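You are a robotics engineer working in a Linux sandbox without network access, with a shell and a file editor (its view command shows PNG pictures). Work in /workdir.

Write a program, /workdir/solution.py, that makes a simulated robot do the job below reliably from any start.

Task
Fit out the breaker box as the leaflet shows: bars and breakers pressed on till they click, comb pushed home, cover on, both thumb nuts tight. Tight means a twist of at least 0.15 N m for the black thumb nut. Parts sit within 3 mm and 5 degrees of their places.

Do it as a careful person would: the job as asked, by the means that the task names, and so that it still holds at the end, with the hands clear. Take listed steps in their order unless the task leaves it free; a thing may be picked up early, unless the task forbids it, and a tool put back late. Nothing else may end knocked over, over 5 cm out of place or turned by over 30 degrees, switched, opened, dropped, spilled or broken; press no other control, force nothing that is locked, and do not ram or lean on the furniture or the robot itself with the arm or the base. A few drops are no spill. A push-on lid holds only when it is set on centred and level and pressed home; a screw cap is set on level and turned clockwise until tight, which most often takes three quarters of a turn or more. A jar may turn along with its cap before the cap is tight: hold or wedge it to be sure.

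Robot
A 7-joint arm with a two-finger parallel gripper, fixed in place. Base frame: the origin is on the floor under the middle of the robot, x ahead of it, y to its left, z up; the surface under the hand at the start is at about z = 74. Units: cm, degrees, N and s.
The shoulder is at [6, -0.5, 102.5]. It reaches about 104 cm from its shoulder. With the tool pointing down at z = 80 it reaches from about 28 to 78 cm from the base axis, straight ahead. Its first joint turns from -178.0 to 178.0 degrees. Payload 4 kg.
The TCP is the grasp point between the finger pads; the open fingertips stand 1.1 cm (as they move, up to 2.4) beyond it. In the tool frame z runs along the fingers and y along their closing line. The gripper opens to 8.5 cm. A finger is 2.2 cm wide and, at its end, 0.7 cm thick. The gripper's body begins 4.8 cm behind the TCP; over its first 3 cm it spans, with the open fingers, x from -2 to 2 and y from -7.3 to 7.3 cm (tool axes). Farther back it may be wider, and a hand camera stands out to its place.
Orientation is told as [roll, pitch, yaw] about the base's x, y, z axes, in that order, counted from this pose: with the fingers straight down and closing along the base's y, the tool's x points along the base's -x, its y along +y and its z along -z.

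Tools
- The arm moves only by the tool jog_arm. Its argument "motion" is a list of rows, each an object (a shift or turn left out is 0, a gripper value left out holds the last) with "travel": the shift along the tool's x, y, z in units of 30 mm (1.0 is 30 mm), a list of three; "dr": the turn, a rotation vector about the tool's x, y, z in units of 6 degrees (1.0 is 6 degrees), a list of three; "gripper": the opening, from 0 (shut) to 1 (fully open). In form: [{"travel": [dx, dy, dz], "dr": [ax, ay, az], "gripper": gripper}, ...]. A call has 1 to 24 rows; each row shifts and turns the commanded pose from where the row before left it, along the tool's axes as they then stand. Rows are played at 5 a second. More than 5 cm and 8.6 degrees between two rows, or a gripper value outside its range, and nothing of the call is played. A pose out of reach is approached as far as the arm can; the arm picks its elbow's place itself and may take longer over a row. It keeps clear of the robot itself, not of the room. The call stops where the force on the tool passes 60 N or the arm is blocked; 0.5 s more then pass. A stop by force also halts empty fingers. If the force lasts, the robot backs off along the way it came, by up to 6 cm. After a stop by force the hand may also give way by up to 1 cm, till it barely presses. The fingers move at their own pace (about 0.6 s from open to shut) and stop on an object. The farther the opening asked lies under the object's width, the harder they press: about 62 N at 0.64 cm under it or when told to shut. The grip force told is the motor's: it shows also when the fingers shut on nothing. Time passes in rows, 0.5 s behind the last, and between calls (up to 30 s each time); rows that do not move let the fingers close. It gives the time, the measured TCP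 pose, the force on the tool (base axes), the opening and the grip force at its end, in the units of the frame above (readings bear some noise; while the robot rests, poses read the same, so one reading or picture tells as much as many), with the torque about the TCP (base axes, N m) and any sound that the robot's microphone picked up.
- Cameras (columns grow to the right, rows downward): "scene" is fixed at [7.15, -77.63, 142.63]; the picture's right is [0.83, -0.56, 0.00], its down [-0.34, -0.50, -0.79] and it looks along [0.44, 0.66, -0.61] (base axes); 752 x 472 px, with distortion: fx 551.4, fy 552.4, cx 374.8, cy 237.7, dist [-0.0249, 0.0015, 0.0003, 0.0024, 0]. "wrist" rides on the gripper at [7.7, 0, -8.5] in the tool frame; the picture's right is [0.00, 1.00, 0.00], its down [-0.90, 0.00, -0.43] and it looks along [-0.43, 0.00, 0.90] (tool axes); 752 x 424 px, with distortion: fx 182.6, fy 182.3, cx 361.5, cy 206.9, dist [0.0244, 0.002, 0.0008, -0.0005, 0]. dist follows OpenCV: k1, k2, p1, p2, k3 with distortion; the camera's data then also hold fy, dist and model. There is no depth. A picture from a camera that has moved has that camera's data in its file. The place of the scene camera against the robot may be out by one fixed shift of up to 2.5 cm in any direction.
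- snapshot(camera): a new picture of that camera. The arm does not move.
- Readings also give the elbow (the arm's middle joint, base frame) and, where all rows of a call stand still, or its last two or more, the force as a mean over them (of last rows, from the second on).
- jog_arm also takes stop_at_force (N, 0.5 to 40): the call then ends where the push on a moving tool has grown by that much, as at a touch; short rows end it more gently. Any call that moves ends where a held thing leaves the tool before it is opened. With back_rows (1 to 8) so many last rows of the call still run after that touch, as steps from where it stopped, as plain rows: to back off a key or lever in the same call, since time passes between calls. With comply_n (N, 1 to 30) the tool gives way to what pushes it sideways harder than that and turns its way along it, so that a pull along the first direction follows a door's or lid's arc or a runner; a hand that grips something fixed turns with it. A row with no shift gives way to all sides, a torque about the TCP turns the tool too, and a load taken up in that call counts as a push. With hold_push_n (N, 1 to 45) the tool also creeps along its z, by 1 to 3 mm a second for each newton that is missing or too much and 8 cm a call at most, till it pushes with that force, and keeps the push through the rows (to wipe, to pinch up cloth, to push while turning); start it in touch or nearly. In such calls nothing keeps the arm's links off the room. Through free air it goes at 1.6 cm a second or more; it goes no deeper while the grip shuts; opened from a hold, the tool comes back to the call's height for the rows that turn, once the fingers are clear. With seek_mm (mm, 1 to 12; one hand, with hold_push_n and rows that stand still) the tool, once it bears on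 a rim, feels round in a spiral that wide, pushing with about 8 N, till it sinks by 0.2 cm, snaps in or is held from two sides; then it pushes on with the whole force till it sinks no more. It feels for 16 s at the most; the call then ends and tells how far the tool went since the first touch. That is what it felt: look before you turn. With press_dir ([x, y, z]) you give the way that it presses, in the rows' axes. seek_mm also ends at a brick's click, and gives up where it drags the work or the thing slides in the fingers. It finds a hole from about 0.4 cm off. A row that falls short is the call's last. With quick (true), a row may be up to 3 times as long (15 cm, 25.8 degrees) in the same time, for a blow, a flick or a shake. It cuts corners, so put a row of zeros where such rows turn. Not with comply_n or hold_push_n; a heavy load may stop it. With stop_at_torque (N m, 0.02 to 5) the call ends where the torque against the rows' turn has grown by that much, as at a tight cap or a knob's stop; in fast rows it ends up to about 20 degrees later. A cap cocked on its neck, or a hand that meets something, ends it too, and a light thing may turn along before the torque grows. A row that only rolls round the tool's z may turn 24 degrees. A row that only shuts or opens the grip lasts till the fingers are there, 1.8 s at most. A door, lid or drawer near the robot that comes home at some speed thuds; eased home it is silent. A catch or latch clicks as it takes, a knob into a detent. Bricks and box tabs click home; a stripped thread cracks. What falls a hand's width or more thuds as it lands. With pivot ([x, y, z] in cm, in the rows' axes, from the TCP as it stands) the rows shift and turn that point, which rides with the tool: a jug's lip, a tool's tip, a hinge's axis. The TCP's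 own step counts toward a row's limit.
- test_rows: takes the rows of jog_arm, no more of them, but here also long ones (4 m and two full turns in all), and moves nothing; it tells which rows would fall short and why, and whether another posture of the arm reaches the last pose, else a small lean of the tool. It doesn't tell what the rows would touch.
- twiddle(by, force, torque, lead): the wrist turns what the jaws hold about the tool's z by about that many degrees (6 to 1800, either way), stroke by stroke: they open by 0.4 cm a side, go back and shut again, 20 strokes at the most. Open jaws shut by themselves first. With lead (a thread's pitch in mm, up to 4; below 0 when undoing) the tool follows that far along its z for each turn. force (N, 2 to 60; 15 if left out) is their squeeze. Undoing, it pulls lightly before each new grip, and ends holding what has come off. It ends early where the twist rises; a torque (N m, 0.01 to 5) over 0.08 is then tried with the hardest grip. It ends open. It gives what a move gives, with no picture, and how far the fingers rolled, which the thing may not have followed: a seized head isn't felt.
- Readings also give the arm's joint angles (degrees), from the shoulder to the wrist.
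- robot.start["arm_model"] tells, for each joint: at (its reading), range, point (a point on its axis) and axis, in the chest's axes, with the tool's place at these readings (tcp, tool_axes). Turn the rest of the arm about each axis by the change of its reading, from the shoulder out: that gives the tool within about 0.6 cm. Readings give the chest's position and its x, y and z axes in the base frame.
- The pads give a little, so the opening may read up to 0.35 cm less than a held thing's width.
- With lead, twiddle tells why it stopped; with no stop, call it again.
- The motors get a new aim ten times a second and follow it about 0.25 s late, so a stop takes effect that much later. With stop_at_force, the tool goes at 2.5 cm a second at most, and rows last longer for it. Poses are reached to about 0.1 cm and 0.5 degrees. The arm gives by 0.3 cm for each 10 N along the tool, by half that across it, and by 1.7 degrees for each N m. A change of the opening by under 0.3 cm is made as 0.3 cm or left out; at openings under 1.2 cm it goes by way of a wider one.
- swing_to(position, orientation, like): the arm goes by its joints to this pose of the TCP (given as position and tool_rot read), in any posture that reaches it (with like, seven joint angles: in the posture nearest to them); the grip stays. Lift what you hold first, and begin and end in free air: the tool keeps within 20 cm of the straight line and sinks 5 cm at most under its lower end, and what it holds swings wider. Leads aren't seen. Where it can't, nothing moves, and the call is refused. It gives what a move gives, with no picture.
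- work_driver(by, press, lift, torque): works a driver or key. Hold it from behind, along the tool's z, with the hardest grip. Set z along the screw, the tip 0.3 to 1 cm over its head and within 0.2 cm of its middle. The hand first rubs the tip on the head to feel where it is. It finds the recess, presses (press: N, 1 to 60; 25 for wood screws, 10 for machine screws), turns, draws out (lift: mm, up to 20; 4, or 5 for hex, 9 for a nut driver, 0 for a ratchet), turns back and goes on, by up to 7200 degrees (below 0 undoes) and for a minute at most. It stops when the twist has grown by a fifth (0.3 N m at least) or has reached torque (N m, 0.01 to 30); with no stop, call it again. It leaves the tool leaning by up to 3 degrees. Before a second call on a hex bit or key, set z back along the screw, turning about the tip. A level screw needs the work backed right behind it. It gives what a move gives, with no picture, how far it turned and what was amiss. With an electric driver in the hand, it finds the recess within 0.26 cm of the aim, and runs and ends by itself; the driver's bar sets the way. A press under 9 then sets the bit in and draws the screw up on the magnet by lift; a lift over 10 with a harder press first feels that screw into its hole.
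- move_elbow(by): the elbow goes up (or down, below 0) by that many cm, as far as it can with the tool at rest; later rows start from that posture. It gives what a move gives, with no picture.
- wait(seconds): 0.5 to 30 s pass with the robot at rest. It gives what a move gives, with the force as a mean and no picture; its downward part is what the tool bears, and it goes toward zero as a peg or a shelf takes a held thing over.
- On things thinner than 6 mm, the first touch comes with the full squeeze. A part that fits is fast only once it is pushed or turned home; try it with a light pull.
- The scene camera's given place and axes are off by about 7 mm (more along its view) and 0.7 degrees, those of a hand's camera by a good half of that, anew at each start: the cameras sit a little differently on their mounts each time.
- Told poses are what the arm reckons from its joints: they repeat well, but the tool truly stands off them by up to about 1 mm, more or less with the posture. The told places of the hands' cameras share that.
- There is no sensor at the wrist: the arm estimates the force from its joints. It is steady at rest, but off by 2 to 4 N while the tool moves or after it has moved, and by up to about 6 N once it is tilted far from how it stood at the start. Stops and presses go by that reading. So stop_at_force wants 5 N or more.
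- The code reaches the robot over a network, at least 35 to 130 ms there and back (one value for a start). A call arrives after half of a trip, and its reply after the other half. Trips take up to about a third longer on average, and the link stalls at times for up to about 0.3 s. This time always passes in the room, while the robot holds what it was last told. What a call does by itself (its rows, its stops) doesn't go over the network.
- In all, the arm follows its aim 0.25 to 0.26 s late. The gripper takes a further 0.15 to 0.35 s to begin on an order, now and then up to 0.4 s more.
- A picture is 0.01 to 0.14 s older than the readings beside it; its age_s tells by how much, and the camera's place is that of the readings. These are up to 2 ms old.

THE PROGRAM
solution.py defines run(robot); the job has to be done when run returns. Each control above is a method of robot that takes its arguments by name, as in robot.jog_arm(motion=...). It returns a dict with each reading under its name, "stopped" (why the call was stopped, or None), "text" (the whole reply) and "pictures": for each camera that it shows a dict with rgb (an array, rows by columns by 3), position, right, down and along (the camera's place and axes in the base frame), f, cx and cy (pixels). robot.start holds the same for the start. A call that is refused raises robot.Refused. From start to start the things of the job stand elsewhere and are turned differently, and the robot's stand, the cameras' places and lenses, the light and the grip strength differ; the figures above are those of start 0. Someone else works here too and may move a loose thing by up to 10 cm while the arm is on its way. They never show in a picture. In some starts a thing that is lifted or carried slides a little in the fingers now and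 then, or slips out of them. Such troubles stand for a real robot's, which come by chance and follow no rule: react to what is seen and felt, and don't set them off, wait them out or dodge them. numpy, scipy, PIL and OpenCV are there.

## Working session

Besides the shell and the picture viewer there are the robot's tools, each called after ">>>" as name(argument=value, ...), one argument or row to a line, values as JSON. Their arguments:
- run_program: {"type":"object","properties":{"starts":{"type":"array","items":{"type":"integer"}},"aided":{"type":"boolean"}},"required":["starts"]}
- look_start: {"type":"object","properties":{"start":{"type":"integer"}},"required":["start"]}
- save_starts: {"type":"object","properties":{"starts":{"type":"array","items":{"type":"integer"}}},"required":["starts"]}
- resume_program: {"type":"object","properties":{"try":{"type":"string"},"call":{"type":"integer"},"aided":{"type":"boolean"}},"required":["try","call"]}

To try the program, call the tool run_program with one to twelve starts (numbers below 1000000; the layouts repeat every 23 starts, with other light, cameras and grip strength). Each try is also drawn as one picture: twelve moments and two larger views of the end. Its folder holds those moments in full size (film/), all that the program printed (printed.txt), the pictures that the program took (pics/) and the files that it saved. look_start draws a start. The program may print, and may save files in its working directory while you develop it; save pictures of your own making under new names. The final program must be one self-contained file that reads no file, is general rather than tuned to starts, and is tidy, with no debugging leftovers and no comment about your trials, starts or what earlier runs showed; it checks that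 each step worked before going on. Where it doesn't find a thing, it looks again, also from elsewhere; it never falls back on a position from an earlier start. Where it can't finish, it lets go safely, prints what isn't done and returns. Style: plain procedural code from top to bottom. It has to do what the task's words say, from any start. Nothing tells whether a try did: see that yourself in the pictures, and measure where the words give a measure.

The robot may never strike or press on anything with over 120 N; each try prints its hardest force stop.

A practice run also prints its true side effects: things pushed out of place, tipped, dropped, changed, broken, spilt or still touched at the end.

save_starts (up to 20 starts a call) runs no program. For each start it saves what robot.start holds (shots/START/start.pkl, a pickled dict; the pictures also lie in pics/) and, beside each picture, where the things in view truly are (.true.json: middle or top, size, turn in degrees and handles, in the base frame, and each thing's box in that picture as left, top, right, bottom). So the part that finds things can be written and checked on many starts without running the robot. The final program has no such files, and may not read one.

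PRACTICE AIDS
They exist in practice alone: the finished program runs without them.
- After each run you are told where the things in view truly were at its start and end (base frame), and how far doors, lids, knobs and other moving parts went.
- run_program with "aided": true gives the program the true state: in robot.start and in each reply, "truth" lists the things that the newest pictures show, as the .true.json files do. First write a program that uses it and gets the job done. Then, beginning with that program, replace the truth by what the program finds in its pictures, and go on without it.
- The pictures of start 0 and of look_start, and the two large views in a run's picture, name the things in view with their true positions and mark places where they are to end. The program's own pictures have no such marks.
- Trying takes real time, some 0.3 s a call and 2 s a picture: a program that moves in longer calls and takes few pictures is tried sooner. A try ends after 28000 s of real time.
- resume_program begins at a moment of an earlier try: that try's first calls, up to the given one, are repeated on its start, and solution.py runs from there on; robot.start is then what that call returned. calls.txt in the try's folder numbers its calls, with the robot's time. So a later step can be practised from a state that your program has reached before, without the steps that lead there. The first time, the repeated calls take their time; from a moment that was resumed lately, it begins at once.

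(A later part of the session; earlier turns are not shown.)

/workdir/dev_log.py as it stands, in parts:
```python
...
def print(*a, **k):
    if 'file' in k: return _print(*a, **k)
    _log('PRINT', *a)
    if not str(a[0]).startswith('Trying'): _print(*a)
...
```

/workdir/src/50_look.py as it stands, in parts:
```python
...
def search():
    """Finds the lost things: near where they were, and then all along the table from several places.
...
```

>>> run_program(
  starts=[92,93,94,95,96,98,99,103,106,108,109,81],
  aided=true,
)

```text
start 92: the program ran to its end; ended at 2336 s after 1146 calls; force stops 0; side effects: none; picture: runs/038_start92/film.png
truly, at the start (base frame, cm): breaker box base middle [57.6, -17.8, 77.8], turned -94.0 degrees; orange comb busbar middle [49.7, 29.7, 74.8], turned -12.0 degrees; breaker box cover middle [58.5, -45.0, 76.7], turned -90.0 degrees; red main switch middle [62.0, 2.4, 77.5], turned -86.0 degrees; earth leakage unit middle [61.7, 9.8, 77.5], turned -82.0 degrees; white breaker middle [49.8, 12.1, 77.5], turned -96.0 degrees; grey breaker middle [54.5, -3.2, 77.5], turned -84.0 degrees; grey breaker middle [51.7, 22.1, 77.5], turned -92.0 degrees; black breaker middle [50.9, 5.8, 77.5], turned -90.0 degrees; blue neutral bar middle [62.5, 33.3, 74.7], turned 179.0 degrees; green earth bar middle [60.8, 22.9, 74.7], turned -112.0 degrees; black thumb nut middle [45.4, -26.1, 74.7], turned 73.0 degrees; black thumb nut middle [47.2, -33.2, 74.7], turned 113.0 degrees; leaflet middle [77.4, -14.0, 87.3], turned -90.0 degrees
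truly, at the end (base frame, cm): breaker box base middle [59.7, -17.0, 77.8], turned -105.0 degrees; breaker box cover middle [59.7, -17.0, 78.5], turned -105.0 degrees; red main switch middle [61.1, -11.6, 78.3], turned -105.0 degrees; earth leakage unit middle [60.2, -15.2, 78.3], turned -104.0 degrees; white breaker middle [59.5, -17.9, 78.3], turned -104.0 degrees; grey breaker middle [58.5, -21.4, 78.3], turned -105.0 degrees; grey breaker middle [59.0, -19.7, 78.3], turned -105.0 degrees; black breaker middle [58.1, -23.2, 78.3], turned -104.0 degrees; black thumb nut middle [63.5, -28.0, 81.1], turned -32.0 degrees; black thumb nut middle [55.9, -6.0, 80.5], turned 177.0 degrees; leaflet middle [80.5, -14.4, 87.3], turned -93.0 degrees; leaflet middle [77.6, -59.0, 87.3], turned 90.0 degrees; black top ring middle [101.0, -29.0, 74.8], turned 90.0 degrees

start 93: the program ran to its end; ended at 1882 s after 924 calls; force stops 0; side effects: cu light on the floor; cu nut0 on the floor; picture: runs/038_start93/film.png
truly, at the start (base frame, cm): breaker box base middle [68.5, -9.0, 77.8], turned -90.0 degrees; orange comb busbar middle [75.0, 29.0, 74.8], turned -93.0 degrees; breaker box cover middle [65.2, -45.8, 76.7], turned 100.0 degrees; red main switch middle [71.9, 8.6, 77.5], turned -94.0 degrees; earth leakage unit middle [73.5, 15.0, 77.5], turned -90.0 degrees; white breaker middle [60.7, 17.4, 77.5], turned -93.0 degrees; grey breaker middle [60.2, 7.7, 77.5], turned -80.0 degrees; grey breaker middle [63.0, 23.8, 77.5], turned -118.0 degrees; black breaker middle [62.2, 12.7, 77.5], turned -89.0 degrees; blue neutral bar middle [56.3, -1.4, 74.7], turned 68.0 degrees; green earth bar middle [68.6, 36.5, 74.7], turned -147.0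 degrees; black thumb nut middle [56.0, -11.3, 74.7], turned 175.0 degrees; black thumb nut middle [67.5, -24.9, 74.7], turned 18.0 degrees
truly, at the end (base frame, cm): breaker box base middle [67.5, -9.0, 77.8], turned -90.0 degrees; breaker box cover middle [67.5, -9.0, 78.5], turned -90.0 degrees; red main switch middle [67.5, -3.4, 78.3], turned -90.0 degrees; earth leakage unit middle [67.5, -7.1, 78.3], turned -90.0 degrees; white breaker middle [56.9, 15.3, 0.9], turned -72.0 degrees; grey breaker middle [67.5, -13.6, 78.3], turned -90.0 degrees; grey breaker middle [67.5, -11.8, 78.3], turned -90.0 degrees; black breaker middle [67.5, -15.5, 78.3], turned -90.0 degrees; black thumb nut middle [66.8, -10.8, 1.2], turned 72.0 degrees; black thumb nut middle [61.1, 0.7, 81.1], turned -23.0 degrees; leaflet middle [87.4, -9.0, 87.3], turned -90.0 degrees; leaflet middle [87.6, 36.0, 87.3], turned 90.0 degrees

start 94: the program ran to its end; ended at 3041 s after 1326 calls; force stops 0; side effects: cu nut0 on the floor; picture: runs/038_start94/film.png
truly, at the start (base frame, cm): breaker box base middle [53.5, 1.0, 77.8], turned -90.0 degrees; orange comb busbar middle [58.2, 36.5, 74.8], turned -86.0 degrees; breaker box cover middle [51.4, -38.7, 76.7], turned -86.0 degrees; red main switch middle [57.1, 17.2, 77.5], turned -88.0 degrees; earth leakage unit middle [57.1, 24.6, 77.5], turned -85.0 degrees; white breaker middle [44.8, 29.5, 77.5], turned -91.0 degrees; grey breaker middle [45.9, 16.9, 77.5], turned -93.0 degrees; grey breaker middle [47.1, 34.3, 77.5], turned -72.0 degrees; black breaker middle [45.7, 22.7, 77.5], turned -89.0 degrees; blue neutral bar middle [46.0, 44.1, 74.7], turned -108.0 degrees; green earth bar middle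 [54.8, 48.7, 74.7], turned 16.0 degrees; black thumb nut middle [44.3, -16.4, 74.7], turned 40.0 degrees; black thumb nut middle [39.0, -0.1, 74.7], turned 177.0 degrees
truly, at the end (base frame, cm): breaker box base middle [53.5, 1.0, 77.8], turned -91.0 degrees; breaker box cover middle [53.5, 0.9, 79.3], turned -91.0 degrees; red main switch middle [53.6, 6.5, 78.3], turned -91.0 degrees; earth leakage unit middle [53.5, 2.8, 78.3], turned -91.0 degrees; white breaker middle [53.5, 0.1, 78.3], turned -90.0 degrees; grey breaker middle [53.5, -3.6, 78.3], turned -90.0 degrees; grey breaker middle [53.5, -1.8, 78.3], turned -91.0 degrees; black breaker middle [53.5, -5.5, 78.3], turned -91.0 degrees; black thumb nut middle [47.5, 2.2, 0.7], turned 59.0 degrees; black thumb nut middle [59.8, -8.8, 81.1], turned 47.0 degrees; leaflet middle [73.6, 0.5, 87.3], turned -93.0 degrees; leaflet middle [72.6, -44.0, 87.3], turned 90.0 degrees; black top ring middle [96.0, -14.0, 74.8], turned 90.0 degrees
The cover may stand a little proud.

start 95: the program ran to its end; ended at 2536 s after 1156 calls; force stops 0; side effects: cu plug0 on the floor; cu nut0 on the floor; picture: runs/038_start95/film.png
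truly, at the start (base frame, cm): breaker box base middle [62.6, -10.0, 77.8], turned -91.0 degrees; orange comb busbar middle [67.4, 39.4, 74.8], turned -106.0 degrees; breaker box cover middle [62.1, -42.1, 76.7], turned -92.0 degrees; red main switch middle [67.5, 9.4, 77.5], turned -76.0 degrees; earth leakage unit middle [67.7, 22.9, 75.8], turned -117.0 degrees; white breaker middle [55.8, 19.9, 77.5], turned -90.0 degrees; grey breaker middle [56.9, 6.2, 77.5], turned -77.0 degrees; grey breaker middle [54.1, 27.7, 77.5], turned -88.0 degrees; black breaker middle [55.5, 11.9, 77.5], turned -100.0 degrees; blue neutral bar middle [60.1, 35.3, 74.7], turned 81.0 degrees; green earth bar middle [57.2, 43.9, 74.7], turned 98.0 degrees; black thumb nut middle [50.6, -5.3, 74.7], turned 37.0 degrees; black thumb nut middle [67.9, -27.8, 74.7], turned -87.0 degrees; leaflet middle [82.4, -9.0, 87.3], turned -90.0 degrees
truly, at the end (base frame, cm): breaker box base middle [62.6, -10.0, 77.8], turned -91.0 degrees; breaker box cover middle [62.5, -10.0, 78.5], turned -91.0 degrees; red main switch middle [62.7, -4.5, 78.3], turned -91.0 degrees; earth leakage unit middle [62.6, -8.2, 78.3], turned -91.0 degrees; white breaker middle [62.6, -11.0, 78.3], turned -91.0 degrees; grey breaker middle [62.5, -14.6, 78.3], turned -91.0 degrees; black breaker middle [62.5, -16.5, 78.3], turned -91.0 degrees; black thumb nut middle [35.6, 41.3, 0.7], turned 49.0 degrees; black thumb nut middle [56.3, -0.2, 81.1], turned 155.0 degrees; leaflet middle [82.4, -9.0, 87.3], turned -90.0 degrees; leaflet middle [82.6, 36.0, 87.3], turned 90.0 degrees

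start 96: the program ran to its end; ended at 2364 s after 1193 calls; force stops 0; side effects: cu neutral on the floor; picture: runs/038_start96/film.png
truly, at the start (base frame, cm): breaker box base middle [67.2, -8.4, 77.8], turned -89.0 degrees; orange comb busbar middle [72.1, 30.3, 74.8], turned 90.0 degrees; breaker box cover middle [65.8, -45.7, 76.7], turned 81.0 degrees; red main switch middle [72.1, 8.7, 77.5], turned -98.0 degrees; earth leakage unit middle [72.3, 14.7, 77.5], turned -86.0 degrees; white breaker middle [59.6, 18.2, 77.5], turned -78.0 degrees; grey breaker middle [60.2, 7.1, 77.5], turned -84.0 degrees; grey breaker middle [60.6, 23.8, 77.5], turned -83.0 degrees; black breaker middle [61.6, 11.8, 77.5], turned -95.0 degrees; blue neutral bar middle [58.0, 37.5, 74.7], turned -161.0 degrees; green earth bar middle [63.8, 34.3, 75.1], turned -100.0 degrees; black thumb nut middle [64.2, -28.5, 74.7], turned -118.0 degrees; black thumb nut middle [69.7, -27.0, 74.7], turned -118.0 degrees
truly, at the end (base frame, cm): breaker box base middle [67.2, -8.5, 77.8], turned -89.0 degrees; breaker box cover middle [67.2, -8.5, 78.5], turned -89.0 degrees; red main switch middle [67.1, -3.0, 78.3], turned -89.0 degrees; earth leakage unit middle [67.2, -6.7, 78.3], turned -89.0 degrees; white breaker middle [67.2, -9.5, 78.3], turned -89.0 degrees; grey breaker middle [67.3, -11.3, 78.3], turned -89.0 degrees; grey breaker middle [67.3, -13.2, 78.3], turned -89.0 degrees; black breaker middle [67.3, -15.0, 78.3], turned -89.0 degrees; blue neutral bar middle [37.4, -4.8, 0.7], turned 77.0 degrees; black thumb nut middle [73.8, -18.1, 81.1], turned 18.0 degrees; black thumb nut middle [60.6, 1.1, 81.1], turned 157.0 degrees; leaflet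 middle [87.7, -10.0, 87.3], turned -90.0 degrees

start 98: the program ran to its end; ended at 1762 s after 896 calls; force stops 0; side effects: none; picture: runs/038_start98/film.png
truly, at the start (base frame, cm): breaker box base middle [56.8, 0.0, 77.8], turned -87.0 degrees; orange comb busbar middle [62.7, 33.4, 74.8], turned -85.0 degrees; breaker box cover middle [58.5, -30.0, 76.7], turned -90.0 degrees; red main switch middle [62.9, 17.9, 77.5], turned -100.0 degrees; earth leakage unit middle [62.5, 23.9, 77.5], turned -89.0 degrees; white breaker middle [49.2, 29.7, 77.5], turned -87.0 degrees; grey breaker middle [51.1, 18.4, 77.5], turned -80.0 degrees; grey breaker middle [53.6, 36.3, 77.5], turned -102.0 degrees; black breaker middle [52.0, 22.5, 77.5], turned -90.0 degrees; blue neutral bar middle [45.9, 24.4, 74.7], turned -91.0 degrees; green earth bar middle [49.5, 43.2, 74.7], turned 30.0 degrees; black thumb nut middle [44.9, -7.2, 74.7], turned -18.0 degrees; black thumb nut middle [47.0, -20.7, 74.7], turned 28.0 degrees; leaflet middle [78.1, 0.4, 87.3], turned -89.0 degrees
truly, at the end (base frame, cm): breaker box base middle [56.8, 0.0, 77.8], turned -87.0 degrees; breaker box cover middle [56.7, 0.0, 78.5], turned -87.0 degrees; red main switch middle [56.4, 5.5, 78.3], turned -87.0 degrees; earth leakage unit middle [56.6, 1.8, 78.3], turned -87.0 degrees; white breaker middle [56.8, -0.9, 78.3], turned -87.0 degrees; grey breaker middle [57.0, -4.6, 78.3], turned -87.0 degrees; grey breaker middle [56.9, -2.8, 78.3], turned -87.0 degrees; black breaker middle [57.1, -6.5, 78.3], turned -87.0 degrees; black thumb nut middle [63.7, -9.3, 81.1], turned 51.0 degrees; black thumb nut middle [49.8, 9.3, 81.1], turned 153.0 degrees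; leaflet middle [78.1, 0.4, 87.3], turned -89.0 degrees; leaflet middle [77.6, -44.0, 87.3], turned 90.0 degrees

start 99: the program ran to its end; ended at 2411 s after 1212 calls; force stops 0; side effects: cu light on the floor; picture: runs/038_start99/film.png
truly, at the start (base frame, cm): breaker box base middle [60.5, 0.9, 77.8], turned 81.0 degrees; orange comb busbar middle [67.7, 34.4, 74.8], turned -97.0 degrees; breaker box cover middle [63.5, -30.0, 76.7], turned -90.0 degrees; red main switch middle [68.4, 18.1, 77.5], turned -87.0 degrees; earth leakage unit middle [68.5, 25.0, 77.5], turned -90.0 degrees; white breaker middle [55.0, 28.3, 77.5], turned -83.0 degrees; grey breaker middle [57.1, 18.1, 77.5], turned -75.0 degrees; grey breaker middle [59.3, 33.9, 77.5], turned -71.0 degrees; black breaker middle [55.8, 23.7, 77.5], turned -81.0 degrees; blue neutral bar middle [62.0, 50.6, 74.7], turned 114.0 degrees; green earth bar middle [61.0, 41.3, 74.7], turned 167.0 degrees; black thumb nut middle [51.2, -14.8, 74.7], turned -114.0 degrees; black thumb nut middle [68.2, -15.6, 74.7], turned -85.0 degrees
truly, at the end (base frame, cm): breaker box base middle [60.2, 0.0, 77.8], turned 83.0 degrees; breaker box cover middle [60.2, 0.0, 78.5], turned 83.0 degrees; red main switch middle [59.5, -5.5, 78.3], turned 83.0 degrees; earth leakage unit middle [59.9, -1.8, 78.3], turned 83.0 degrees; grey breaker middle [60.7, 4.6, 78.3], turned 83.0 degrees; grey breaker middle [60.5, 2.8, 78.4], turned 83.0 degrees; black breaker middle [61.0, 6.4, 78.3], turned 83.0 degrees; black thumb nut middle [65.3, -10.4, 81.1], turned -65.0 degrees; black thumb nut middle [55.0, 10.4, 81.1], turned -168.0 degrees; leaflet middle [82.5, 1.0, 87.3],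 turned -90.0 degrees

start 103: the program ran to its end; ended at 3317 s after 1354 calls; force stops 0; side effects: cu neutral on the floor; cu nut0 on the floor; picture: runs/038_start103/film.png
truly, at the start (base frame, cm): breaker box base middle [68.3, 0.4, 77.8], turned -90.0 degrees; orange comb busbar middle [71.1, 40.5, 74.8], turned 96.0 degrees; breaker box cover middle [68.5, -30.0, 76.7], turned -90.0 degrees; red main switch middle [72.5, 17.1, 75.8], turned -130.0 degrees; earth leakage unit middle [71.6, 28.1, 75.8], turned 134.0 degrees; white breaker middle [61.8, 27.3, 77.5], turned -80.0 degrees; grey breaker middle [61.8, 17.4, 77.5], turned -99.0 degrees; grey breaker middle [59.9, 34.9, 77.5], turned -100.0 degrees; black breaker middle [62.0, 22.5, 77.5], turned -90.0 degrees; blue neutral bar middle [58.6, 47.8, 74.7], turned 113.0 degrees; green earth bar middle [65.4, 44.3, 75.1], turned -83.0 degrees; black thumb nut middle [57.4, -24.2, 74.7], turned -2.0 degrees; black thumb nut middle [55.7, -4.2, 74.7], turned -167.0 degrees
truly, at the end (base frame, cm): breaker box base middle [68.0, 0.3, 77.8], turned -91.0 degrees; breaker box cover middle [68.0, 0.4, 78.5], turned -91.0 degrees; red main switch middle [68.1, 5.8, 78.3], turned -91.0 degrees; earth leakage unit middle [68.1, 2.1, 78.3], turned -91.0 degrees; white breaker middle [68.0, -0.7, 78.3], turned -91.0 degrees; grey breaker middle [67.9, -4.4, 78.3], turned -91.0 degrees; grey breaker middle [68.0, -2.5, 78.3], turned -91.0 degrees; black breaker middle [67.9, -6.2, 78.3], turned -91.0 degrees; black thumb nut middle [57.5, 10.1, 0.7], turned 95.0 degrees; black thumb nut middle [74.2, -9.6, 81.1], turned -10.0 degrees; leaflet middle [91.3, 2.3, 87.3],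 turned -94.0 degrees; leaflet middle [87.6, -44.0, 87.3], turned 90.0 degrees

start 106: the program ran to its end; ended at 546 s after 292 calls; force stops 0; side effects: cu leak on the floor; picture: runs/038_start106/film.png
truly, at the start (base frame, cm): breaker box base middle [68.5, -4.0, 77.8], turned -90.0 degrees; orange comb busbar middle [72.2, 30.1, 74.8], turned 84.0 degrees; breaker box cover middle [68.5, -35.0, 76.7], turned -90.0 degrees; red main switch middle [72.0, 15.1, 77.5], turned -97.0 degrees; earth leakage unit middle [68.6, 45.8, 75.8], turned 179.0 degrees; white breaker middle [64.0, 23.8, 77.5], turned -78.0 degrees; grey breaker middle [62.2, 13.5, 77.5], turned -94.0 degrees; grey breaker middle [62.0, 28.5, 77.5], turned -90.0 degrees; black breaker middle [61.0, 18.0, 77.5], turned -88.0 degrees; blue neutral bar middle [56.6, 5.0, 74.7], turned 37.0 degrees; green earth bar middle [65.7, 34.6, 74.7], turned -52.0 degrees; black thumb nut middle [56.8, -31.5, 74.7], turned -109.0 degrees; black thumb nut middle [56.3, -16.1, 74.7], turned -35.0 degrees; leaflet middle [88.0, -3.1, 87.3], turned -90.0 degrees
truly, at the end (base frame, cm): breaker box base middle [68.5, -4.0, 77.8], turned -90.0 degrees; orange comb busbar middle [71.2, 32.2, 74.8], turned 66.0 degrees; breaker box cover middle [68.5, -35.0, 76.7], turned -90.0 degrees; red main switch middle [68.5, 1.5, 78.3], turned -90.0 degrees; white breaker middle [65.8, 24.3, 77.5], turned -85.0 degrees; grey breaker middle [62.2, 13.5, 77.5], turned -94.0 degrees; grey breaker middle [62.0, 28.5, 77.5], turned -90.0 degrees; black breaker middle [61.0, 18.0, 77.5], turned -88.0 degrees; blue neutral bar middle [74.7, 0.5, 76.3], turned -90.0 degrees; green earth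 bar middle [74.7, -7.5, 76.3], turned 90.0 degrees; black thumb nut middle [56.8, -31.5, 74.7], turned -109.0 degrees; black thumb nut middle [56.3, -16.1, 74.7], turned -35.0 degrees; leaflet middle [87.6, 41.0, 87.3], turned 90.0 degrees; leaflet middle [88.0, -3.1, 87.3], turned -90.0 degrees

start 108: the program ran to its end; ended at 2854 s after 1225 calls; force stops 0; side effects: none; picture: runs/038_start108/film.png
truly, at the start (base frame, cm): breaker box base middle [68.5, -9.0, 77.8], turned -90.0 degrees; orange comb busbar middle [71.9, 28.5, 74.8], turned 104.0 degrees; breaker box cover middle [66.3, -40.4, 76.7], turned -78.0 degrees; red main switch middle [71.6, 11.5, 77.5], turned -92.0 degrees; earth leakage unit middle [63.1, 36.0, 75.8], turned -149.0 degrees; white breaker middle [66.3, 19.2, 77.5], turned -89.0 degrees; grey breaker middle [67.4, 5.7, 77.5], turned -90.0 degrees; grey breaker middle [62.0, 23.5, 77.5], turned -90.0 degrees; black breaker middle [60.1, 9.8, 77.5], turned -96.0 degrees; blue neutral bar middle [67.6, 41.4, 74.7], turned 16.0 degrees; green earth bar middle [57.9, 17.4, 74.7], turned -97.0 degrees; black thumb nut middle [61.3, -24.4, 74.7], turned 116.0 degrees; black thumb nut middle [71.4, -23.5, 74.7], turned 124.0 degrees
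truly, at the end (base frame, cm): breaker box base middle [67.4, -9.6, 77.8], turned -88.0 degrees; breaker box cover middle [67.3, -9.7, 78.5], turned -88.0 degrees; red main switch middle [67.3, -4.1, 78.3], turned -88.0 degrees; earth leakage unit middle [67.4, -7.8, 78.3], turned -88.0 degrees; white breaker middle [67.5, -10.5, 78.3], turned -88.0 degrees; grey breaker middle [67.5, -12.4, 78.3], turned -88.0 degrees; grey breaker middle [67.5, -14.2, 78.3], turned -88.0 degrees; black breaker middle [67.6, -16.1, 78.3], turned -88.0 degrees; black thumb nut middle [65.8, -27.8, 74.7], turned -167.0 degrees; leaflet middle [87.6, 36.0, 87.3], turned 90.0 degrees
Stopped: not found: base
Not done: first nut, second nut

start 109: the program ran to its end; ended at 3119 s after 1324 calls; force stops 0; side effects: none; picture: runs/038_start109/film.png
truly, at the start (base frame, cm): breaker box base middle [58.2, -5.6, 77.8], turned -90.0 degrees; orange comb busbar middle [62.6, 35.8, 74.8], turned -105.0 degrees; breaker box cover middle [58.5, -35.0, 76.7], turned -90.0 degrees; red main switch middle [53.2, 45.6, 75.8], turned 84.0 degrees; earth leakage unit middle [60.9, 17.2, 75.8], turned 140.0 degrees; white breaker middle [51.8, 22.1, 77.5], turned -77.0 degrees; grey breaker middle [51.0, 12.0, 77.5], turned -73.0 degrees; grey breaker middle [53.6, 29.5, 77.5], turned -103.0 degrees; black breaker middle [50.5, 16.8, 77.5], turned -84.0 degrees; blue neutral bar middle [47.1, 35.9, 74.7], turned -100.0 degrees; green earth bar middle [52.7, 36.1, 75.1], turned -117.0 degrees; black thumb nut middle [46.7, -26.6, 74.7], turned -25.0 degrees; black thumb nut middle [47.3, -13.5, 74.7], turned 180.0 degrees; leaflet middle [77.4, -4.0, 87.3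], turned -90.0 degrees
truly, at the end (base frame, cm): breaker box base middle [58.2, -5.6, 77.8], turned -90.0 degrees; breaker box cover middle [58.2, -5.7, 78.5], turned -90.0 degrees; red main switch middle [58.3, 0.0, 78.3], turned -90.0 degrees; earth leakage unit middle [58.2, -3.7, 78.3], turned -90.0 degrees; white breaker middle [58.2, -6.5, 78.3], turned -90.0 degrees; grey breaker middle [58.2, -10.2, 78.3], turned -90.0 degrees; grey breaker middle [58.2, -8.3, 78.3], turned -90.0 degrees; black breaker middle [58.2, -12.0, 78.4], turned -90.0 degrees; black thumb nut middle [46.4, -47.5, 74.7], turned -33.0 degrees; black thumb nut middle [47.3, -13.5, 74.7], turned 180.0 degrees; leaflet middle [77.6, 41.0, 87.3], turned 90.0 degrees
Stopped: not found: base
Not done: first nut, second nut

start 81: the program ran to its end; ended at 3917 s after 2031 calls; force stops 0; side effects: cu nut0 on the floor; picture: runs/038_start81/film.png
truly, at the start (base frame, cm): breaker box base middle [57.1, -0.2, 77.8], turned -90.0 degrees; orange comb busbar middle [52.5, 43.0, 74.8], turned 1.0 degrees; breaker box cover middle [55.5, -34.3, 76.7], turned -92.0 degrees; red main switch middle [62.0, 16.9, 77.5], turned -87.0 degrees; earth leakage unit middle [61.9, 24.5, 77.5], turned -88.0 degrees; white breaker middle [53.1, 29.4, 77.5], turned -85.0 degrees; grey breaker middle [51.4, 14.6, 77.5], turned -106.0 degrees; grey breaker middle [54.2, 34.7, 77.5], turned -86.0 degrees; black breaker middle [50.1, 20.0, 77.5], turned -83.0 degrees; blue neutral bar middle [53.6, 54.4, 74.7], turned -176.0 degrees; green earth bar middle [62.6, 47.4, 74.7], turned -73.0 degrees; black thumb nut middle [45.5, 4.3, 74.7], turned 53.0 degrees; black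 thumb nut middle [53.4, -18.6, 74.7], turned 69.0 degrees; leaflet middle [78.6, 1.5, 87.3], turned -91.0 degrees
truly, at the end (base frame, cm): breaker box base middle [57.1, -0.2, 77.8], turned -90.0 degrees; orange comb busbar middle [59.0, 26.0, 74.8], turned -31.0 degrees; breaker box cover middle [55.4, 28.2, 76.7], turned 180.0 degrees; red main switch middle [57.1, 5.3, 78.3], turned -90.0 degrees; earth leakage unit middle [57.1, 1.6, 78.3], turned -90.0 degrees; white breaker middle [57.1, -1.2, 78.3], turned -90.0 degrees; grey breaker middle [58.0, -4.9, 78.6], turned -90.0 degrees; grey breaker middle [57.1, -3.0, 78.3], turned -90.0 degrees; black breaker middle [57.1, -6.7, 78.3], turned -90.0 degrees; blue neutral bar middle [63.3, 4.3, 76.3], turned -90.0 degrees; green earth bar middle [63.3, -3.7, 76.3], turned 90.0 degrees; black thumb nut middle [50.7, 9.5, 81.1], turned 115.0 degrees; leaflet middle [78.6, 1.5, 87.3], turned -91.0 degrees
```

```bash
cd /workdir; export OMP_NUM_THREADS=1 OPENBLAS_NUM_THREADS=1; cat > dr2.py <<'E'
import glob,re,sys
tot=ok=0
for f in sorted(glob.glob(f'runs/{sys.argv[1]}_start*/log.txt'),key=lambda f:int(f.split('start')[1][:-8])):
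    L=open(f).read().split('\n'); print('##',f[9:-8], [l[-90:] for l in L if 'Error' in l][:1])
    for i,l in enumerate(L):
        m=re.search(r'DROP (.*?) \[(.*?)\]',l)
        if not m: continue
        n=m.group(1); p=[round(float(x)) for x in m.group(2).split(',')]; end=next((j for j in range(i+1,len(L)) if '=====' in L[j] or 'END' in L[j]),len(L)); seg=L[i+1:end]
        sc=next((x for x in seg if 'scan#' in x and n in x),''); t=re.search(r'scan#(\S+).*\{(.*)\}',sc)
        out=next((x.split('GAVE UP')[1].replace(n,'').strip()[:30] for x in seg if 'GAVE UP' in x),'ok'); tot+=1; ok+=out=='ok'
        g=sum('GRIP' in x for x in seg); s=sum('Trying' in x for x in seg)-1; pu=sum('PUSH' in x for x in seg); sc_=sum('SEARCH' in x for x in seg)
        if out!='ok' or s>0 or pu or g>4 or sc_>3: print(l[:4],n.replace('breaker','').replace('earth leakage unit','elu')[:11].ljust(11),*p,'S' if 'slow' in l else '-',t and t.group(1),t and t.group(2).replace('(','').replace(')','').replace(',',''),f'| g{g} sb{s} pu{pu} se{sc_} |',out)
print(ok,tot)
E
python dr2.py 038; grep -h END runs/038_*/log.txt | cut -c1-60 | head -3
```

```text
## start81 []
 557 second grey 57 -6 89 S 98:3 58.0 -4.9 78.6: 7 | g3 sb1 pu0 se3 | not found:
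 884 comb        51 -2 86 - 187:3 50.8 -2.1 76.8: 0 | g15 sb0 pu0 se14 | too many setbacks with the
1189 cover       61 0 85 - 248:3 57.1 -0.3 79.9: 7 | g14 sb14 pu0 se5 | too many setbacks with the
1890 first nut   51 9 85 S 310:3 50.7 9.5 81.1: 0 | g5 sb2 pu0 se3 | ok
2017 second nut  55 -1 86 - 330:3 190.5 -161.1 0.7: 0 | g0 sb0 pu0 se1 | no way to take the
## start92 []
 352 white       58 -19 90 - 58:3 57.2 -23.3 76.2: 90 | g4 sb2 pu0 se3 | ok
 717 comb        51 -19 87 - 125:3 51.6 -19.2 76.8: 0 | g10 sb0 pu1 se10 | ok
## start93 []
 348 white       61 17 90 - 54:3 56.9 15.3 0.9: 90 | g0 sb0 pu0 se1 | not found:
 835 second nut  66 -15 86 - 141:3 66.8 -10.8 1.2: 90 61.1 0.7 81.1: 0 | g0 sb0 pu5 se6 | no way to take the
## start94 []
 287 elu         49 42 83 S 48:3 48.1 42.2 75.8: 90 | g4 sb1 pu0 se2 | ok
 469 first grey  51 14 90 - 78:3 58.6 17.1 74.9: 90 | g8 sb2 pu0 se6 | ok
 893 comb        47 -1 85 S 170:3 47.5 -0.8 76.8: 0 | g0 sb0 pu15 se15 | too many setbacks with the
1210 first nut   51 3 86 - 224:3 47.5 2.2 0.7: 0 | g0 sb0 pu0 se1 | no way to take the
## start95 []
 435 first grey  63 -14 90 - 68:3 38.2 -16.8 0.9: 90 | g0 sb0 pu0 se1 | not found:
 632 comb        56 -14 85 S 110:3 56.7 -12.0 76.8: 0 | g4 sb0 pu1 se4 | ok
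 932 second nut  61 -13 86 - 154:3 35.6 41.3 0.7: 0 | g0 sb0 pu14 se15 | no way to take the
## start96 []
  57 blue bar    65 39 87 - 15:3 37.4 -4.8 0.7: 90 | g2 sb1 pu0 se3 | no way to take the
 162 green bar   68 16 86 - 42:3 67.3 18.6 75.1: 0 | g2 sb1 pu0 se2 | ok
 481 first grey  65 -5 90 - 102:3 65.4 4.5 75.9: 113 | g7 sb4 pu0 se5 | ok
## start98 []
  57 blue bar    56 29 86 - 15:3 58.5 27.6 75.1: 0 | g2 sb1 pu0 se2 | ok
## start99 []
  57 blue bar    61 50 87 - 15:3 57.7 53.6 74.7: 90 | g4 sb1 pu0 se2 | ok
 165 green bar   61 42 79 S 31:3 56.8 43.7 74.7: 90 | g4 sb1 pu0 se2 | ok
 379 white       60 24 90 - 61:3 24.9 64.8 3.5: 0 | g0 sb0 pu0 se1 | not found:
 468 first grey  61 8 90 - 87:3 60.0 4.7 76.2: 90 | g5 sb0 pu0 se1 | ok
 616 black       60 13 90 - 107:3 69.4 23.7 75.0: 90 | g3 sb1 pu0 se2 | ok
 707 comb        67 13 86 - 120:3 65.6 15.6 75.0: 90 | g14 sb1 pu0 se11 | ok
 999 cover       63 -18 90 - 174:3 61.7 -22.8 77.7: 4 | g2 sb1 pu0 se2 | ok
## start103 []
  57 blue bar    65 48 87 - 15:3 40.3 45.9 0.7: 90 | g0 sb0 pu0 se1 | no way to take the
 754 cover       72 2 83 S 132:3  | g0 sb0 pu15 se15 | too many setbacks with the
 995 first nut   66 -8 86 - 178:3 57.5 10.1 0.7: 0 | g4 sb1 pu0 se4 | no way to take the
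## start106 []
 256 elu         71 20 91 - 43:3 74.0 11.7 77.6: 133 | g1 sb1 pu0 se2 | no room to set the  down
## start108 []
  70 blue bar    65 45 86 S 17:3  | g6 sb1 pu0 se2 | ok
 723 comb        67 10 87 - 115:3 67.1 5.3 75.0: 90 | g7 sb0 pu0 se6 | ok
 895 cover       71 -9 84 S 147:3  | g0 sb0 pu15 se15 | too many setbacks with the
1147 first nut   65 -25 93 - 197:3 65.8 -27.8 74.7: 180 | g0 sb0 pu0 se1 | not found: base
## start109 []
 111 green bar   61 3 86 - 23:3 58.2 13.1 75.1: 180 | g4 sb2 pu0 se3 | ok
 160 elu         53 -51 83 S 35:3 52.4 -54.4 75.8: 90 | g3 sb1 pu0 se2 | ok
 718 comb        52 -8 85 S 118:3 53.3 -7.4 76.8: 0 | g7 sb1 pu2 se8 | ok
 935 cover       62 -6 86 S 158:3 58.3 -5.5 78.6: 1 | g0 sb0 pu15 se15 | too many setbacks with the
1174 first nut   56 2 86 - 204:3 51.0 -0.4 80.5: 180 | g4 sb1 pu0 se3 | not found: base
113 133
1352  3317 END real 12263 cpu 3538
 292   546 END real 1050 cpu 151
1225  2854 END real 11236 cpu 2919
```

```bash
cd /workdir; sh(){ echo "## $1"; awk -v a=$2 -v b=$3 '$1>=a && $1<=b' runs/038_start$1/log.txt | grep -vE "SEARCH|lower -?0\.[01]" | sed 's/err\[[^]]*\]//; s/d\[[^]]*\]//g' | cut -c1-${4:-135}; }; sh 81 884 950; sh 94 893 935; sh 109 718 830
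```

```text
## 81
 884  1875 DROP comb [50.67, -2.11, 86.39] row 1 
 886  1882 PRINT Trying again: it slipped out of the fingers
 895  1892 scan#187:3 truth comb {(50.8, -2.1, 76.8): 0} in base ['1.9 -6.3 2.8']
 895  1892 find comb q0.08 43.1 9.2 74.8 up -0 0 1 yaw 90
 895  1892 fallen comb q0.81 50.8 -2.1 76.9 up 0.0 0.0 1.0
 897  1892 GRIP comb w1.3 h8 at 50 2 80 t2 r-89 > 51 21 78 t0 r-52
 901  1921 look#190 True comb q0.93/83  
 904  1929 shut 1.31
 908  1934 look#191 True comb* q0.86/96  
 913  1942 GRIP comb w1.7 h0 at 54 17 78 t0 r42 > seat t0 r42
 917  1948 look#192 True comb q0.71/95  
 921  1960 rolled ((0, -0.34, 0), (0, -0.64, 1.6), 90) F 2 1 0 up -0.0 0.0 -1.0
 930  1968 scan#193:3 truth comb {(54.9, 18.3, 75.0): 90} in base ['-18.6 -2.2 1.0']
 930  1968 find comb q0.71 55.0 18.2 75.0 up -0 1 0 yaw 149
 930  1968 fallen comb q0.85 55.0 18.3 75.0 up -0.0 1.0 -0.2
 932  1968 GRIP comb w1.7 h0 at 56 19 78 t9 r40 > seat t9 r40
 936  1982 look#196 True comb q0.88/105  
 940  1994 rolled ((0, 0.64, 0.3), (0, -0.64, 0), 90) F 2 2 0 up -0.0 1.0 -0.2
 949  2003 scan#197:3 truth comb {(55.0, 18.4, 75.0): 90} in base ['-18.7 -2.1 1.0']
 949  2003 find comb q0.68 55.0 18.4 75.0 up 0 1 -0 yaw 150
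 949  2003 fallen comb q0.83 55.0 18.4 75.1 up 0.0 1.0 -0.2
## 94
 893  1869 DROP comb [47.09, -0.71, 84.75] row 2 slow
 895  1875 PRINT Trying again: it slipped out of the fingers
 905  1885 scan#170:3 truth comb {(47.5, -0.8, 76.8): 0} in base ['1.8 -5.8 2.8']
 905  1885 find comb q0.02 37.9 0.9 74.8 up 0 0 1 yaw 90
 905  1885 fallen comb q0.85 47.4 -0.7 76.9 up 0.0 0.0 1.0
 906  1885 PUSH comb 47.4 -0.7 76.9 up -0.0 0.0 -1.0 from 46.7 -8.0 78.9 to 46.7 -4.0 78.9 t15
 907  1917 shut 0.0
 920  1935 scan#173:3 truth comb {(47.8, 2.9, 76.8): 0} in base ['-1.9 -5.5 2.8']
 920  1935 find comb q0.09 37.9 9.5 74.8 up -0 0 1 yaw 90
 920  1935 fallen comb q0.85 47.6 3.0 76.9 up 0.0 0.0 1.0
 921  1935 PUSH comb 47.6 3.0 76.9 up -0.0 0.0 -1.0 from 44.0 -3.2 78.9 to 46.0 0.2 78.9 t0
 922  1966 shut 0.0
 935  1988 scan#176:3 truth comb {(48.2, 3.0, 76.8): 0} in base ['-2.0 -5.1 2.8']
 935  1988 find comb q0.10 37.9 13.3 74.8 up -0 0 1 yaw 90
 935  1988 fallen comb q0.84 48.0 3.0 76.8 up -0.0 0.0 1.0
## 109
 718  1411 DROP comb [51.9, -7.81, 85.23] row 2 slow
 720  1416 PRINT Trying again: it slipped out of the fingers
 730  1426 scan#118:3 truth comb {(53.3, -7.4, 76.8): 0} in base ['1.6 -4.9 2.8']
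 730  1426 find comb q0.03 43.1 -13.9 74.8 up 0 0 1 yaw 90
 730  1426 fallen comb q0.84 53.1 -7.7 76.6 up 0.0 -1.0 -0.0
 731  1426 PUSH comb 53.1 -7.7 76.6 up 0.0 -1.0 -0.0 from 51.9 -0.4 78.7 to 51.9 -4.4 78.7 t30
 732  1457 shut 0.0
 745  1477 scan#121:3 truth comb {(53.5, -11.0, 76.8): 0} in base ['5.2 -4.7 2.8']
 745  1477 find comb q0.04 43.1 -8.2 74.8 up 0 0 1 yaw 90
 745  1477 fallen comb q0.62 52.7 -11.3 76.7 up -0.0 -0.0 1.0
 747  1477 GRIP comb w1.3 h12 at 53 -16 79 t2 r108 > 52 10 77 t0 r-10
 751  1513 look#124 True comb q0.81/94  
 754  1521 shut 1.31
 755  1522 heard pop F [0.3, 0.1, -3.1]
 758  1527 look#125 True comb* q0.54/109  
 759  1534 lower 0.24 F -1 0 2 xy 0.10 0.05
 763  1537 GRIP comb w1.3 h0 at 57 10 77 t0 r-10 > seat t0 r-82
 767  1540 look#126 True comb q0.65/78  
 770  1549 shut 1.31
 774  1555 look#127 True comb* q0.86/60   | base q0.80/465  err[0.03 -0.24 0.01 -0]
 778  1563 look#128 True comb* q0.83/62   | base q0.63/538  err[0.06 -0.25 0.01 -0]
 780  1568 lower 0.29 F -2 -1 -1 xy 0.06 -0.07
 799  1598 scan#130:3 truth comb {(50.8, 0.4, 91.7): 43, (50.7, -7.5, 91.7): 43, (50.7, -15.6, 91.7): 43} in base ['-6.2 -7.5 17.7', '1
 799  1598 find comb q0.29 45.1 -13.8 75.0 up -0 1 0 yaw -90
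 799  1598 fallen comb q0.59 48.4 -7.7 75.6 up 0.1 -0.9 0.4
 799  1598 look#129 False 
 799  1598 PRINT Trying again: the comb did not go home
 800  1598 PUSH comb 48.4 -7.7 75.6 up 0.1 -0.9 0.4 from 44.9 -1.7 77.7 to 46.9 -5.2 77.7 t0
 801  1630 heard thud F [0.4, -0.2, -3.2]
 801  1630 shut 0.0
 814  1654 scan#133:3 truth comb {(47.9, -17.9, 74.8): 180} in base ['12.1 -10.3 0.8']
 814  1654 find comb q0.51 47.9 -18.2 74.8 up 0 0 1 yaw -27
 814  1654 fallen comb q0.70 47.9 -18.2 74.8 up -0.0 0.0 -1.0
 816  1654 GRIP comb w1.7 h0 at 47 -20 78 t0 r-95 > seat t0 r-95
 820  1680 look#136 True comb q0.66/107  
 824  1693 rolled ((0, -0.34, 0), (0, -0.64, 1.6), 90) F 0 -1 -2 up -0.0 -0.0 -1.0
```

```bash
cd /workdir; sh(){ echo "## $1"; awk -v a=$2 -v b=$3 '$1>=a && $1<=b' runs/038_start$1/log.txt | grep -vE "SEARCH|lower -?0\.[01]" | sed 's/err\[[^]]*\]//; s/d\[[^]]*\]//g' | cut -c1-${4:-135}; }; sh 103 754 768;  sh 108 895 909; sh 109 935 949; sh 81 557 625 | grep -v "fallen second grey breaker q0.[0-3]"; sh 81 1189 1235; sh 106 256 300 170
```

```text
## 103
 754  1494 DROP cover [72.23, 2.32, 83.37] row 5 slow
 756  1500 PRINT Trying again: it slipped out of the fingers
 766  1511 scan#132:3 truth cover {} in base []
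 766  1511 find cover q0.05 78.1 -13.9 76.8 up -0 0 1 yaw -121
 766  1511 fallen cover q0.92 68.4 0.5 78.6 up -0.0 0.0 1.0
 767  1511 PUSH cover 68.4 0.5 78.6 up -0.0 0.0 1.0 from 75.4 13.8 80.6 to 73.4 10.3 80.6 t15
 768  1542 shut 0.0
## 108
 895  1814 DROP cover [71.44, -8.83, 83.82] row 5 slow
 897  1820 PRINT Trying again: it slipped out of the fingers
 907  1830 scan#147:3 truth cover {} in base []
 907  1830 find cover q0.08 77.6 -24.2 76.8 up 0 0 1 yaw -119
 907  1830 fallen cover q0.91 67.4 -9.5 78.6 up 0.0 -0.0 1.0
 908  1830 PUSH cover 67.4 -9.5 78.6 up 0.0 -0.0 1.0 from 67.4 3.5 80.7 to 67.4 -0.5 80.7 t0
 909  1862 shut 0.0
## 109
 935  1914 DROP cover [62.16, -5.9, 85.92] row 6 slow
 937  1921 PRINT Trying again: it slipped out of the fingers
 946  1930 scan#158:3 truth cover {(58.3, -5.5, 78.6): 1} in base ['-0.3 0.0 4.6']
 946  1930 find cover q0.08 68.0 -20.5 76.8 up 0 0 1 yaw -122
 946  1930 fallen cover q0.91 58.3 -5.8 78.7 up 0.0 -0.0 1.0
 947  1930 PUSH cover 58.3 -5.8 78.7 up 0.0 -0.0 1.0 from 68.2 -5.8 82.0 to 64.2 -5.8 82.0 t0
 948  1962 shut 0.0
## 81
 557  1085 DROP second grey breaker [57.19, -5.56, 88.71] row 2 slow
 559  1092 PRINT Trying again: it slipped out of the fingers
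 568  1101 scan#98:3 truth second grey breaker {(58.0, -4.9, 78.6): 7} in base ['4.6 0.9 4.6']
 568  1101 find second grey breaker q0.09 45.8 0.2 77.6 up 0 0 1 yaw -78
 589  1152 scan#101:7 truth second grey breaker {(58.0, -4.9, 78.6): 7} in base ['4.6 0.9 4.6']
 589  1152 find second grey breaker q0.05 50.2 19.1 77.5 up -0 -0 1 yaw -179
 589  1152 fallen second grey breaker q0.43 54.0 -6.4 77.6 up -0.0 0.0 -1.0
 613  1205 scan#108:8 truth second grey breaker {(58.0, -4.9, 78.6): 7} in base ['4.6 0.9 4.6']
 613  1205 find second grey breaker q0.17 43.4 -38.9 77.6 up -0 -0 1 yaw -46
## 81
1189  2471 DROP cover [60.95, -0.34, 85.34] row 1 
1191  2476 PRINT Trying again: it slipped out of the fingers
1201  2486 scan#248:3 truth cover {(57.1, -0.3, 79.9): 7} in base ['0.1 -0.0 5.9']
1201  2486 find cover q0.08 43.8 14.6 76.7 up -0 -0 1 yaw 40
1201  2486 fallen cover q0.77 57.1 -0.3 79.9 up 0.1 0.0 1.0
1203  2486 GRIP cover w1.4 h0 at 61 0 84 t6 r89 > seat t0 r90
1207  2522 look#251 True cover q0.77/437  
1210  2529 shut 1.41
1214  2533 look#252 True cover* q0.77/429   | base q0.80/214  err[0.03 -0.08 0.01 -0]
1218  2549 look#253 True cover* q0.81/432   | base q0.69/203  err[0.02 -0.06 0.01 -0]
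1222  2557 lower 1.40 F 2 -0 2 xy -0.04 -0.01
1226  2561 lower 1.40 F 5 1 -0 xy 0.03 -0.03
1230  2566 lower 1.34 F 3 -1 0 xy -0.01 0.02
1234  2570 lower 1.36 F 2 3 -1 xy 0.02 0.10
## 106
 256   457 DROP earth leakage unit [70.51, 20.17, 91.34] row 4 
 258   463 PRINT Trying again: it slipped out of the fingers
 267   473 scan#43:3 truth earth leakage unit {(74.0, 11.7, 77.6): 133} in base ['-15.7 5.6 3.6']
 267   473 find earth leakage unit q0.19 74.8 14.0 75.8 up 1 0 -0 yaw -0
 267   473 fallen earth leakage unit q0.81 73.9 11.7 77.6 up -0.0 -0.7 -0.7
 269   473 GRIP earth leakage unit w3.5 h12 at 74 12 81 t20 r57 > 62 34 80 t23 r-89
 273   505 look#46 True earth leakage unit q0.91/180  
 276   511 shut 3.56
 289   528 scan#48:3 truth comb {(71.2, 32.2, 74.8): 0} in base ['-36.2 2.8 0.8']
 289   528 find comb q0.74 71.1 32.2 74.8 up -0 -0 1 yaw 66
 289   528 fallen comb q0.75 71.1 32.2 74.8 up 0.0 0.0 -1.0
 289   528 look#47 False 
 289   528 PRINT Trying again: a thing has moved
 289   528 GAVE UP earth leakage unit no room to set the earth leakage unit down
 289   528 ===== white breaker
 289   528 GAVE UP white breaker no room to set the earth leakage unit down
 289   528 ===== first grey breaker
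 289   528 GAVE UP first grey breaker no room to set the earth leakage unit down
 289   528 ===== second grey breaker
 289   528 GAVE UP second grey breaker no room to set the earth leakage unit down
 289   528 ===== black breaker
 289   528 GAVE UP black breaker no room to set the earth leakage unit down
 289   528 ===== comb
 289   528 GAVE UP comb no room to set the earth leakage unit down
 289   528 ===== cover
 289   528 GAVE UP cover no room to set the earth leakage unit down
 289   528 ===== first nut
 289   528 GAVE UP first nut no room to set the earth leakage unit down
 289   528 ===== second nut
 289   528 GAVE UP second nut no room to set the earth leakage unit down
 291   545 heard thud F [-0.6, -0.8, 0.4]
 292   546 heard thud F [0.0, -2.0, 0.3]
 292   546 END real 1050 cpu 151
```

```bash
cd /workdir; ls; wc -l src/*.py; cat build.py
```

```text
b1.py
b2.py
base_t.txt
base_tp.txt
base_tr.txt
bj.py
body.py
both.sh
both2.sh
build.py
c0.py
c1.py
c2.py
chk.py
crop.py
dd.py
dev_log.py
dev_survey.py
dr2.py
drops.py
dv.py
e1.py
ed.py
fake.py
feat0.pkl
feat1.pkl
g1.py
g2.py
g3.py
gfit.py
gt.py
gt0.pkl
gt1.pkl
jt.py
lk.py
m1.py
m2.py
m3.py
m4.py
m5.py
m6.py
m7.py
m8.py
m9.py
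mf.py
mkdrops.py
mont.py
new_tp.txt
o0.txt
o1.txt
p1.py
picked0.pkl
picked1.pkl
pics
probe.py
runs
sc1.py
shots
slips.py
solution.py
src
src_0029
src_0330
src_0720
st.py
start0
sv.py
t.py
t2.py
t3.py
t4.py
t77.py
t77b.py
tab.py
tc.py
tf.py
tf2.py
tf3.py
tf4.py
tp.py
tr.py
ts.py
v
vis0.py
x.py
xlib.py
z.py
   94 src/10_geom.py
  138 src/20_models.py
  181 src/30_vision.py
   81 src/32_fit.py
  171 src/34_find.py
  165 src/36_fallen.py
  183 src/40_arm.py
  121 src/50_look.py
  257 src/60_plan.py
  387 src/70_work.py
 1778 total
"""build.py [final] [until=NAME] [resume=RUN:NAME]"""
import sys,glob,pickle,base64,zlib
a=dict((x.split('=')+[''])[:2] for x in sys.argv[1:])
s=''.join(open(f).read() for f in sorted(glob.glob('src/*.py')))
if 'final' not in a:
    s+=open('dev_log.py').read()+f"_UNTIL = {a.get('until')!r}\n_RESUME = None\n_DROP = {int(a.get('drop',0))}\n"
    if 'resume' in a:
        r,n=a['resume'].split(':'); st=pickle.load(open(f'runs/{r}/looks.pkl','rb'))['states'][n]; print('resume at call',st[0])
        s+=f"import base64 as _b, zlib as _z\n_RESUME = _pk.loads(_z.decompress(_b.b64decode({base64.b64encode(zlib.compress(pickle.dumps(st)))!r})))\n"
if 'script' in a: s+=open(a['script']).read()
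open('solution.py','w').write(s); compile(s,'solution.py','exec')
```

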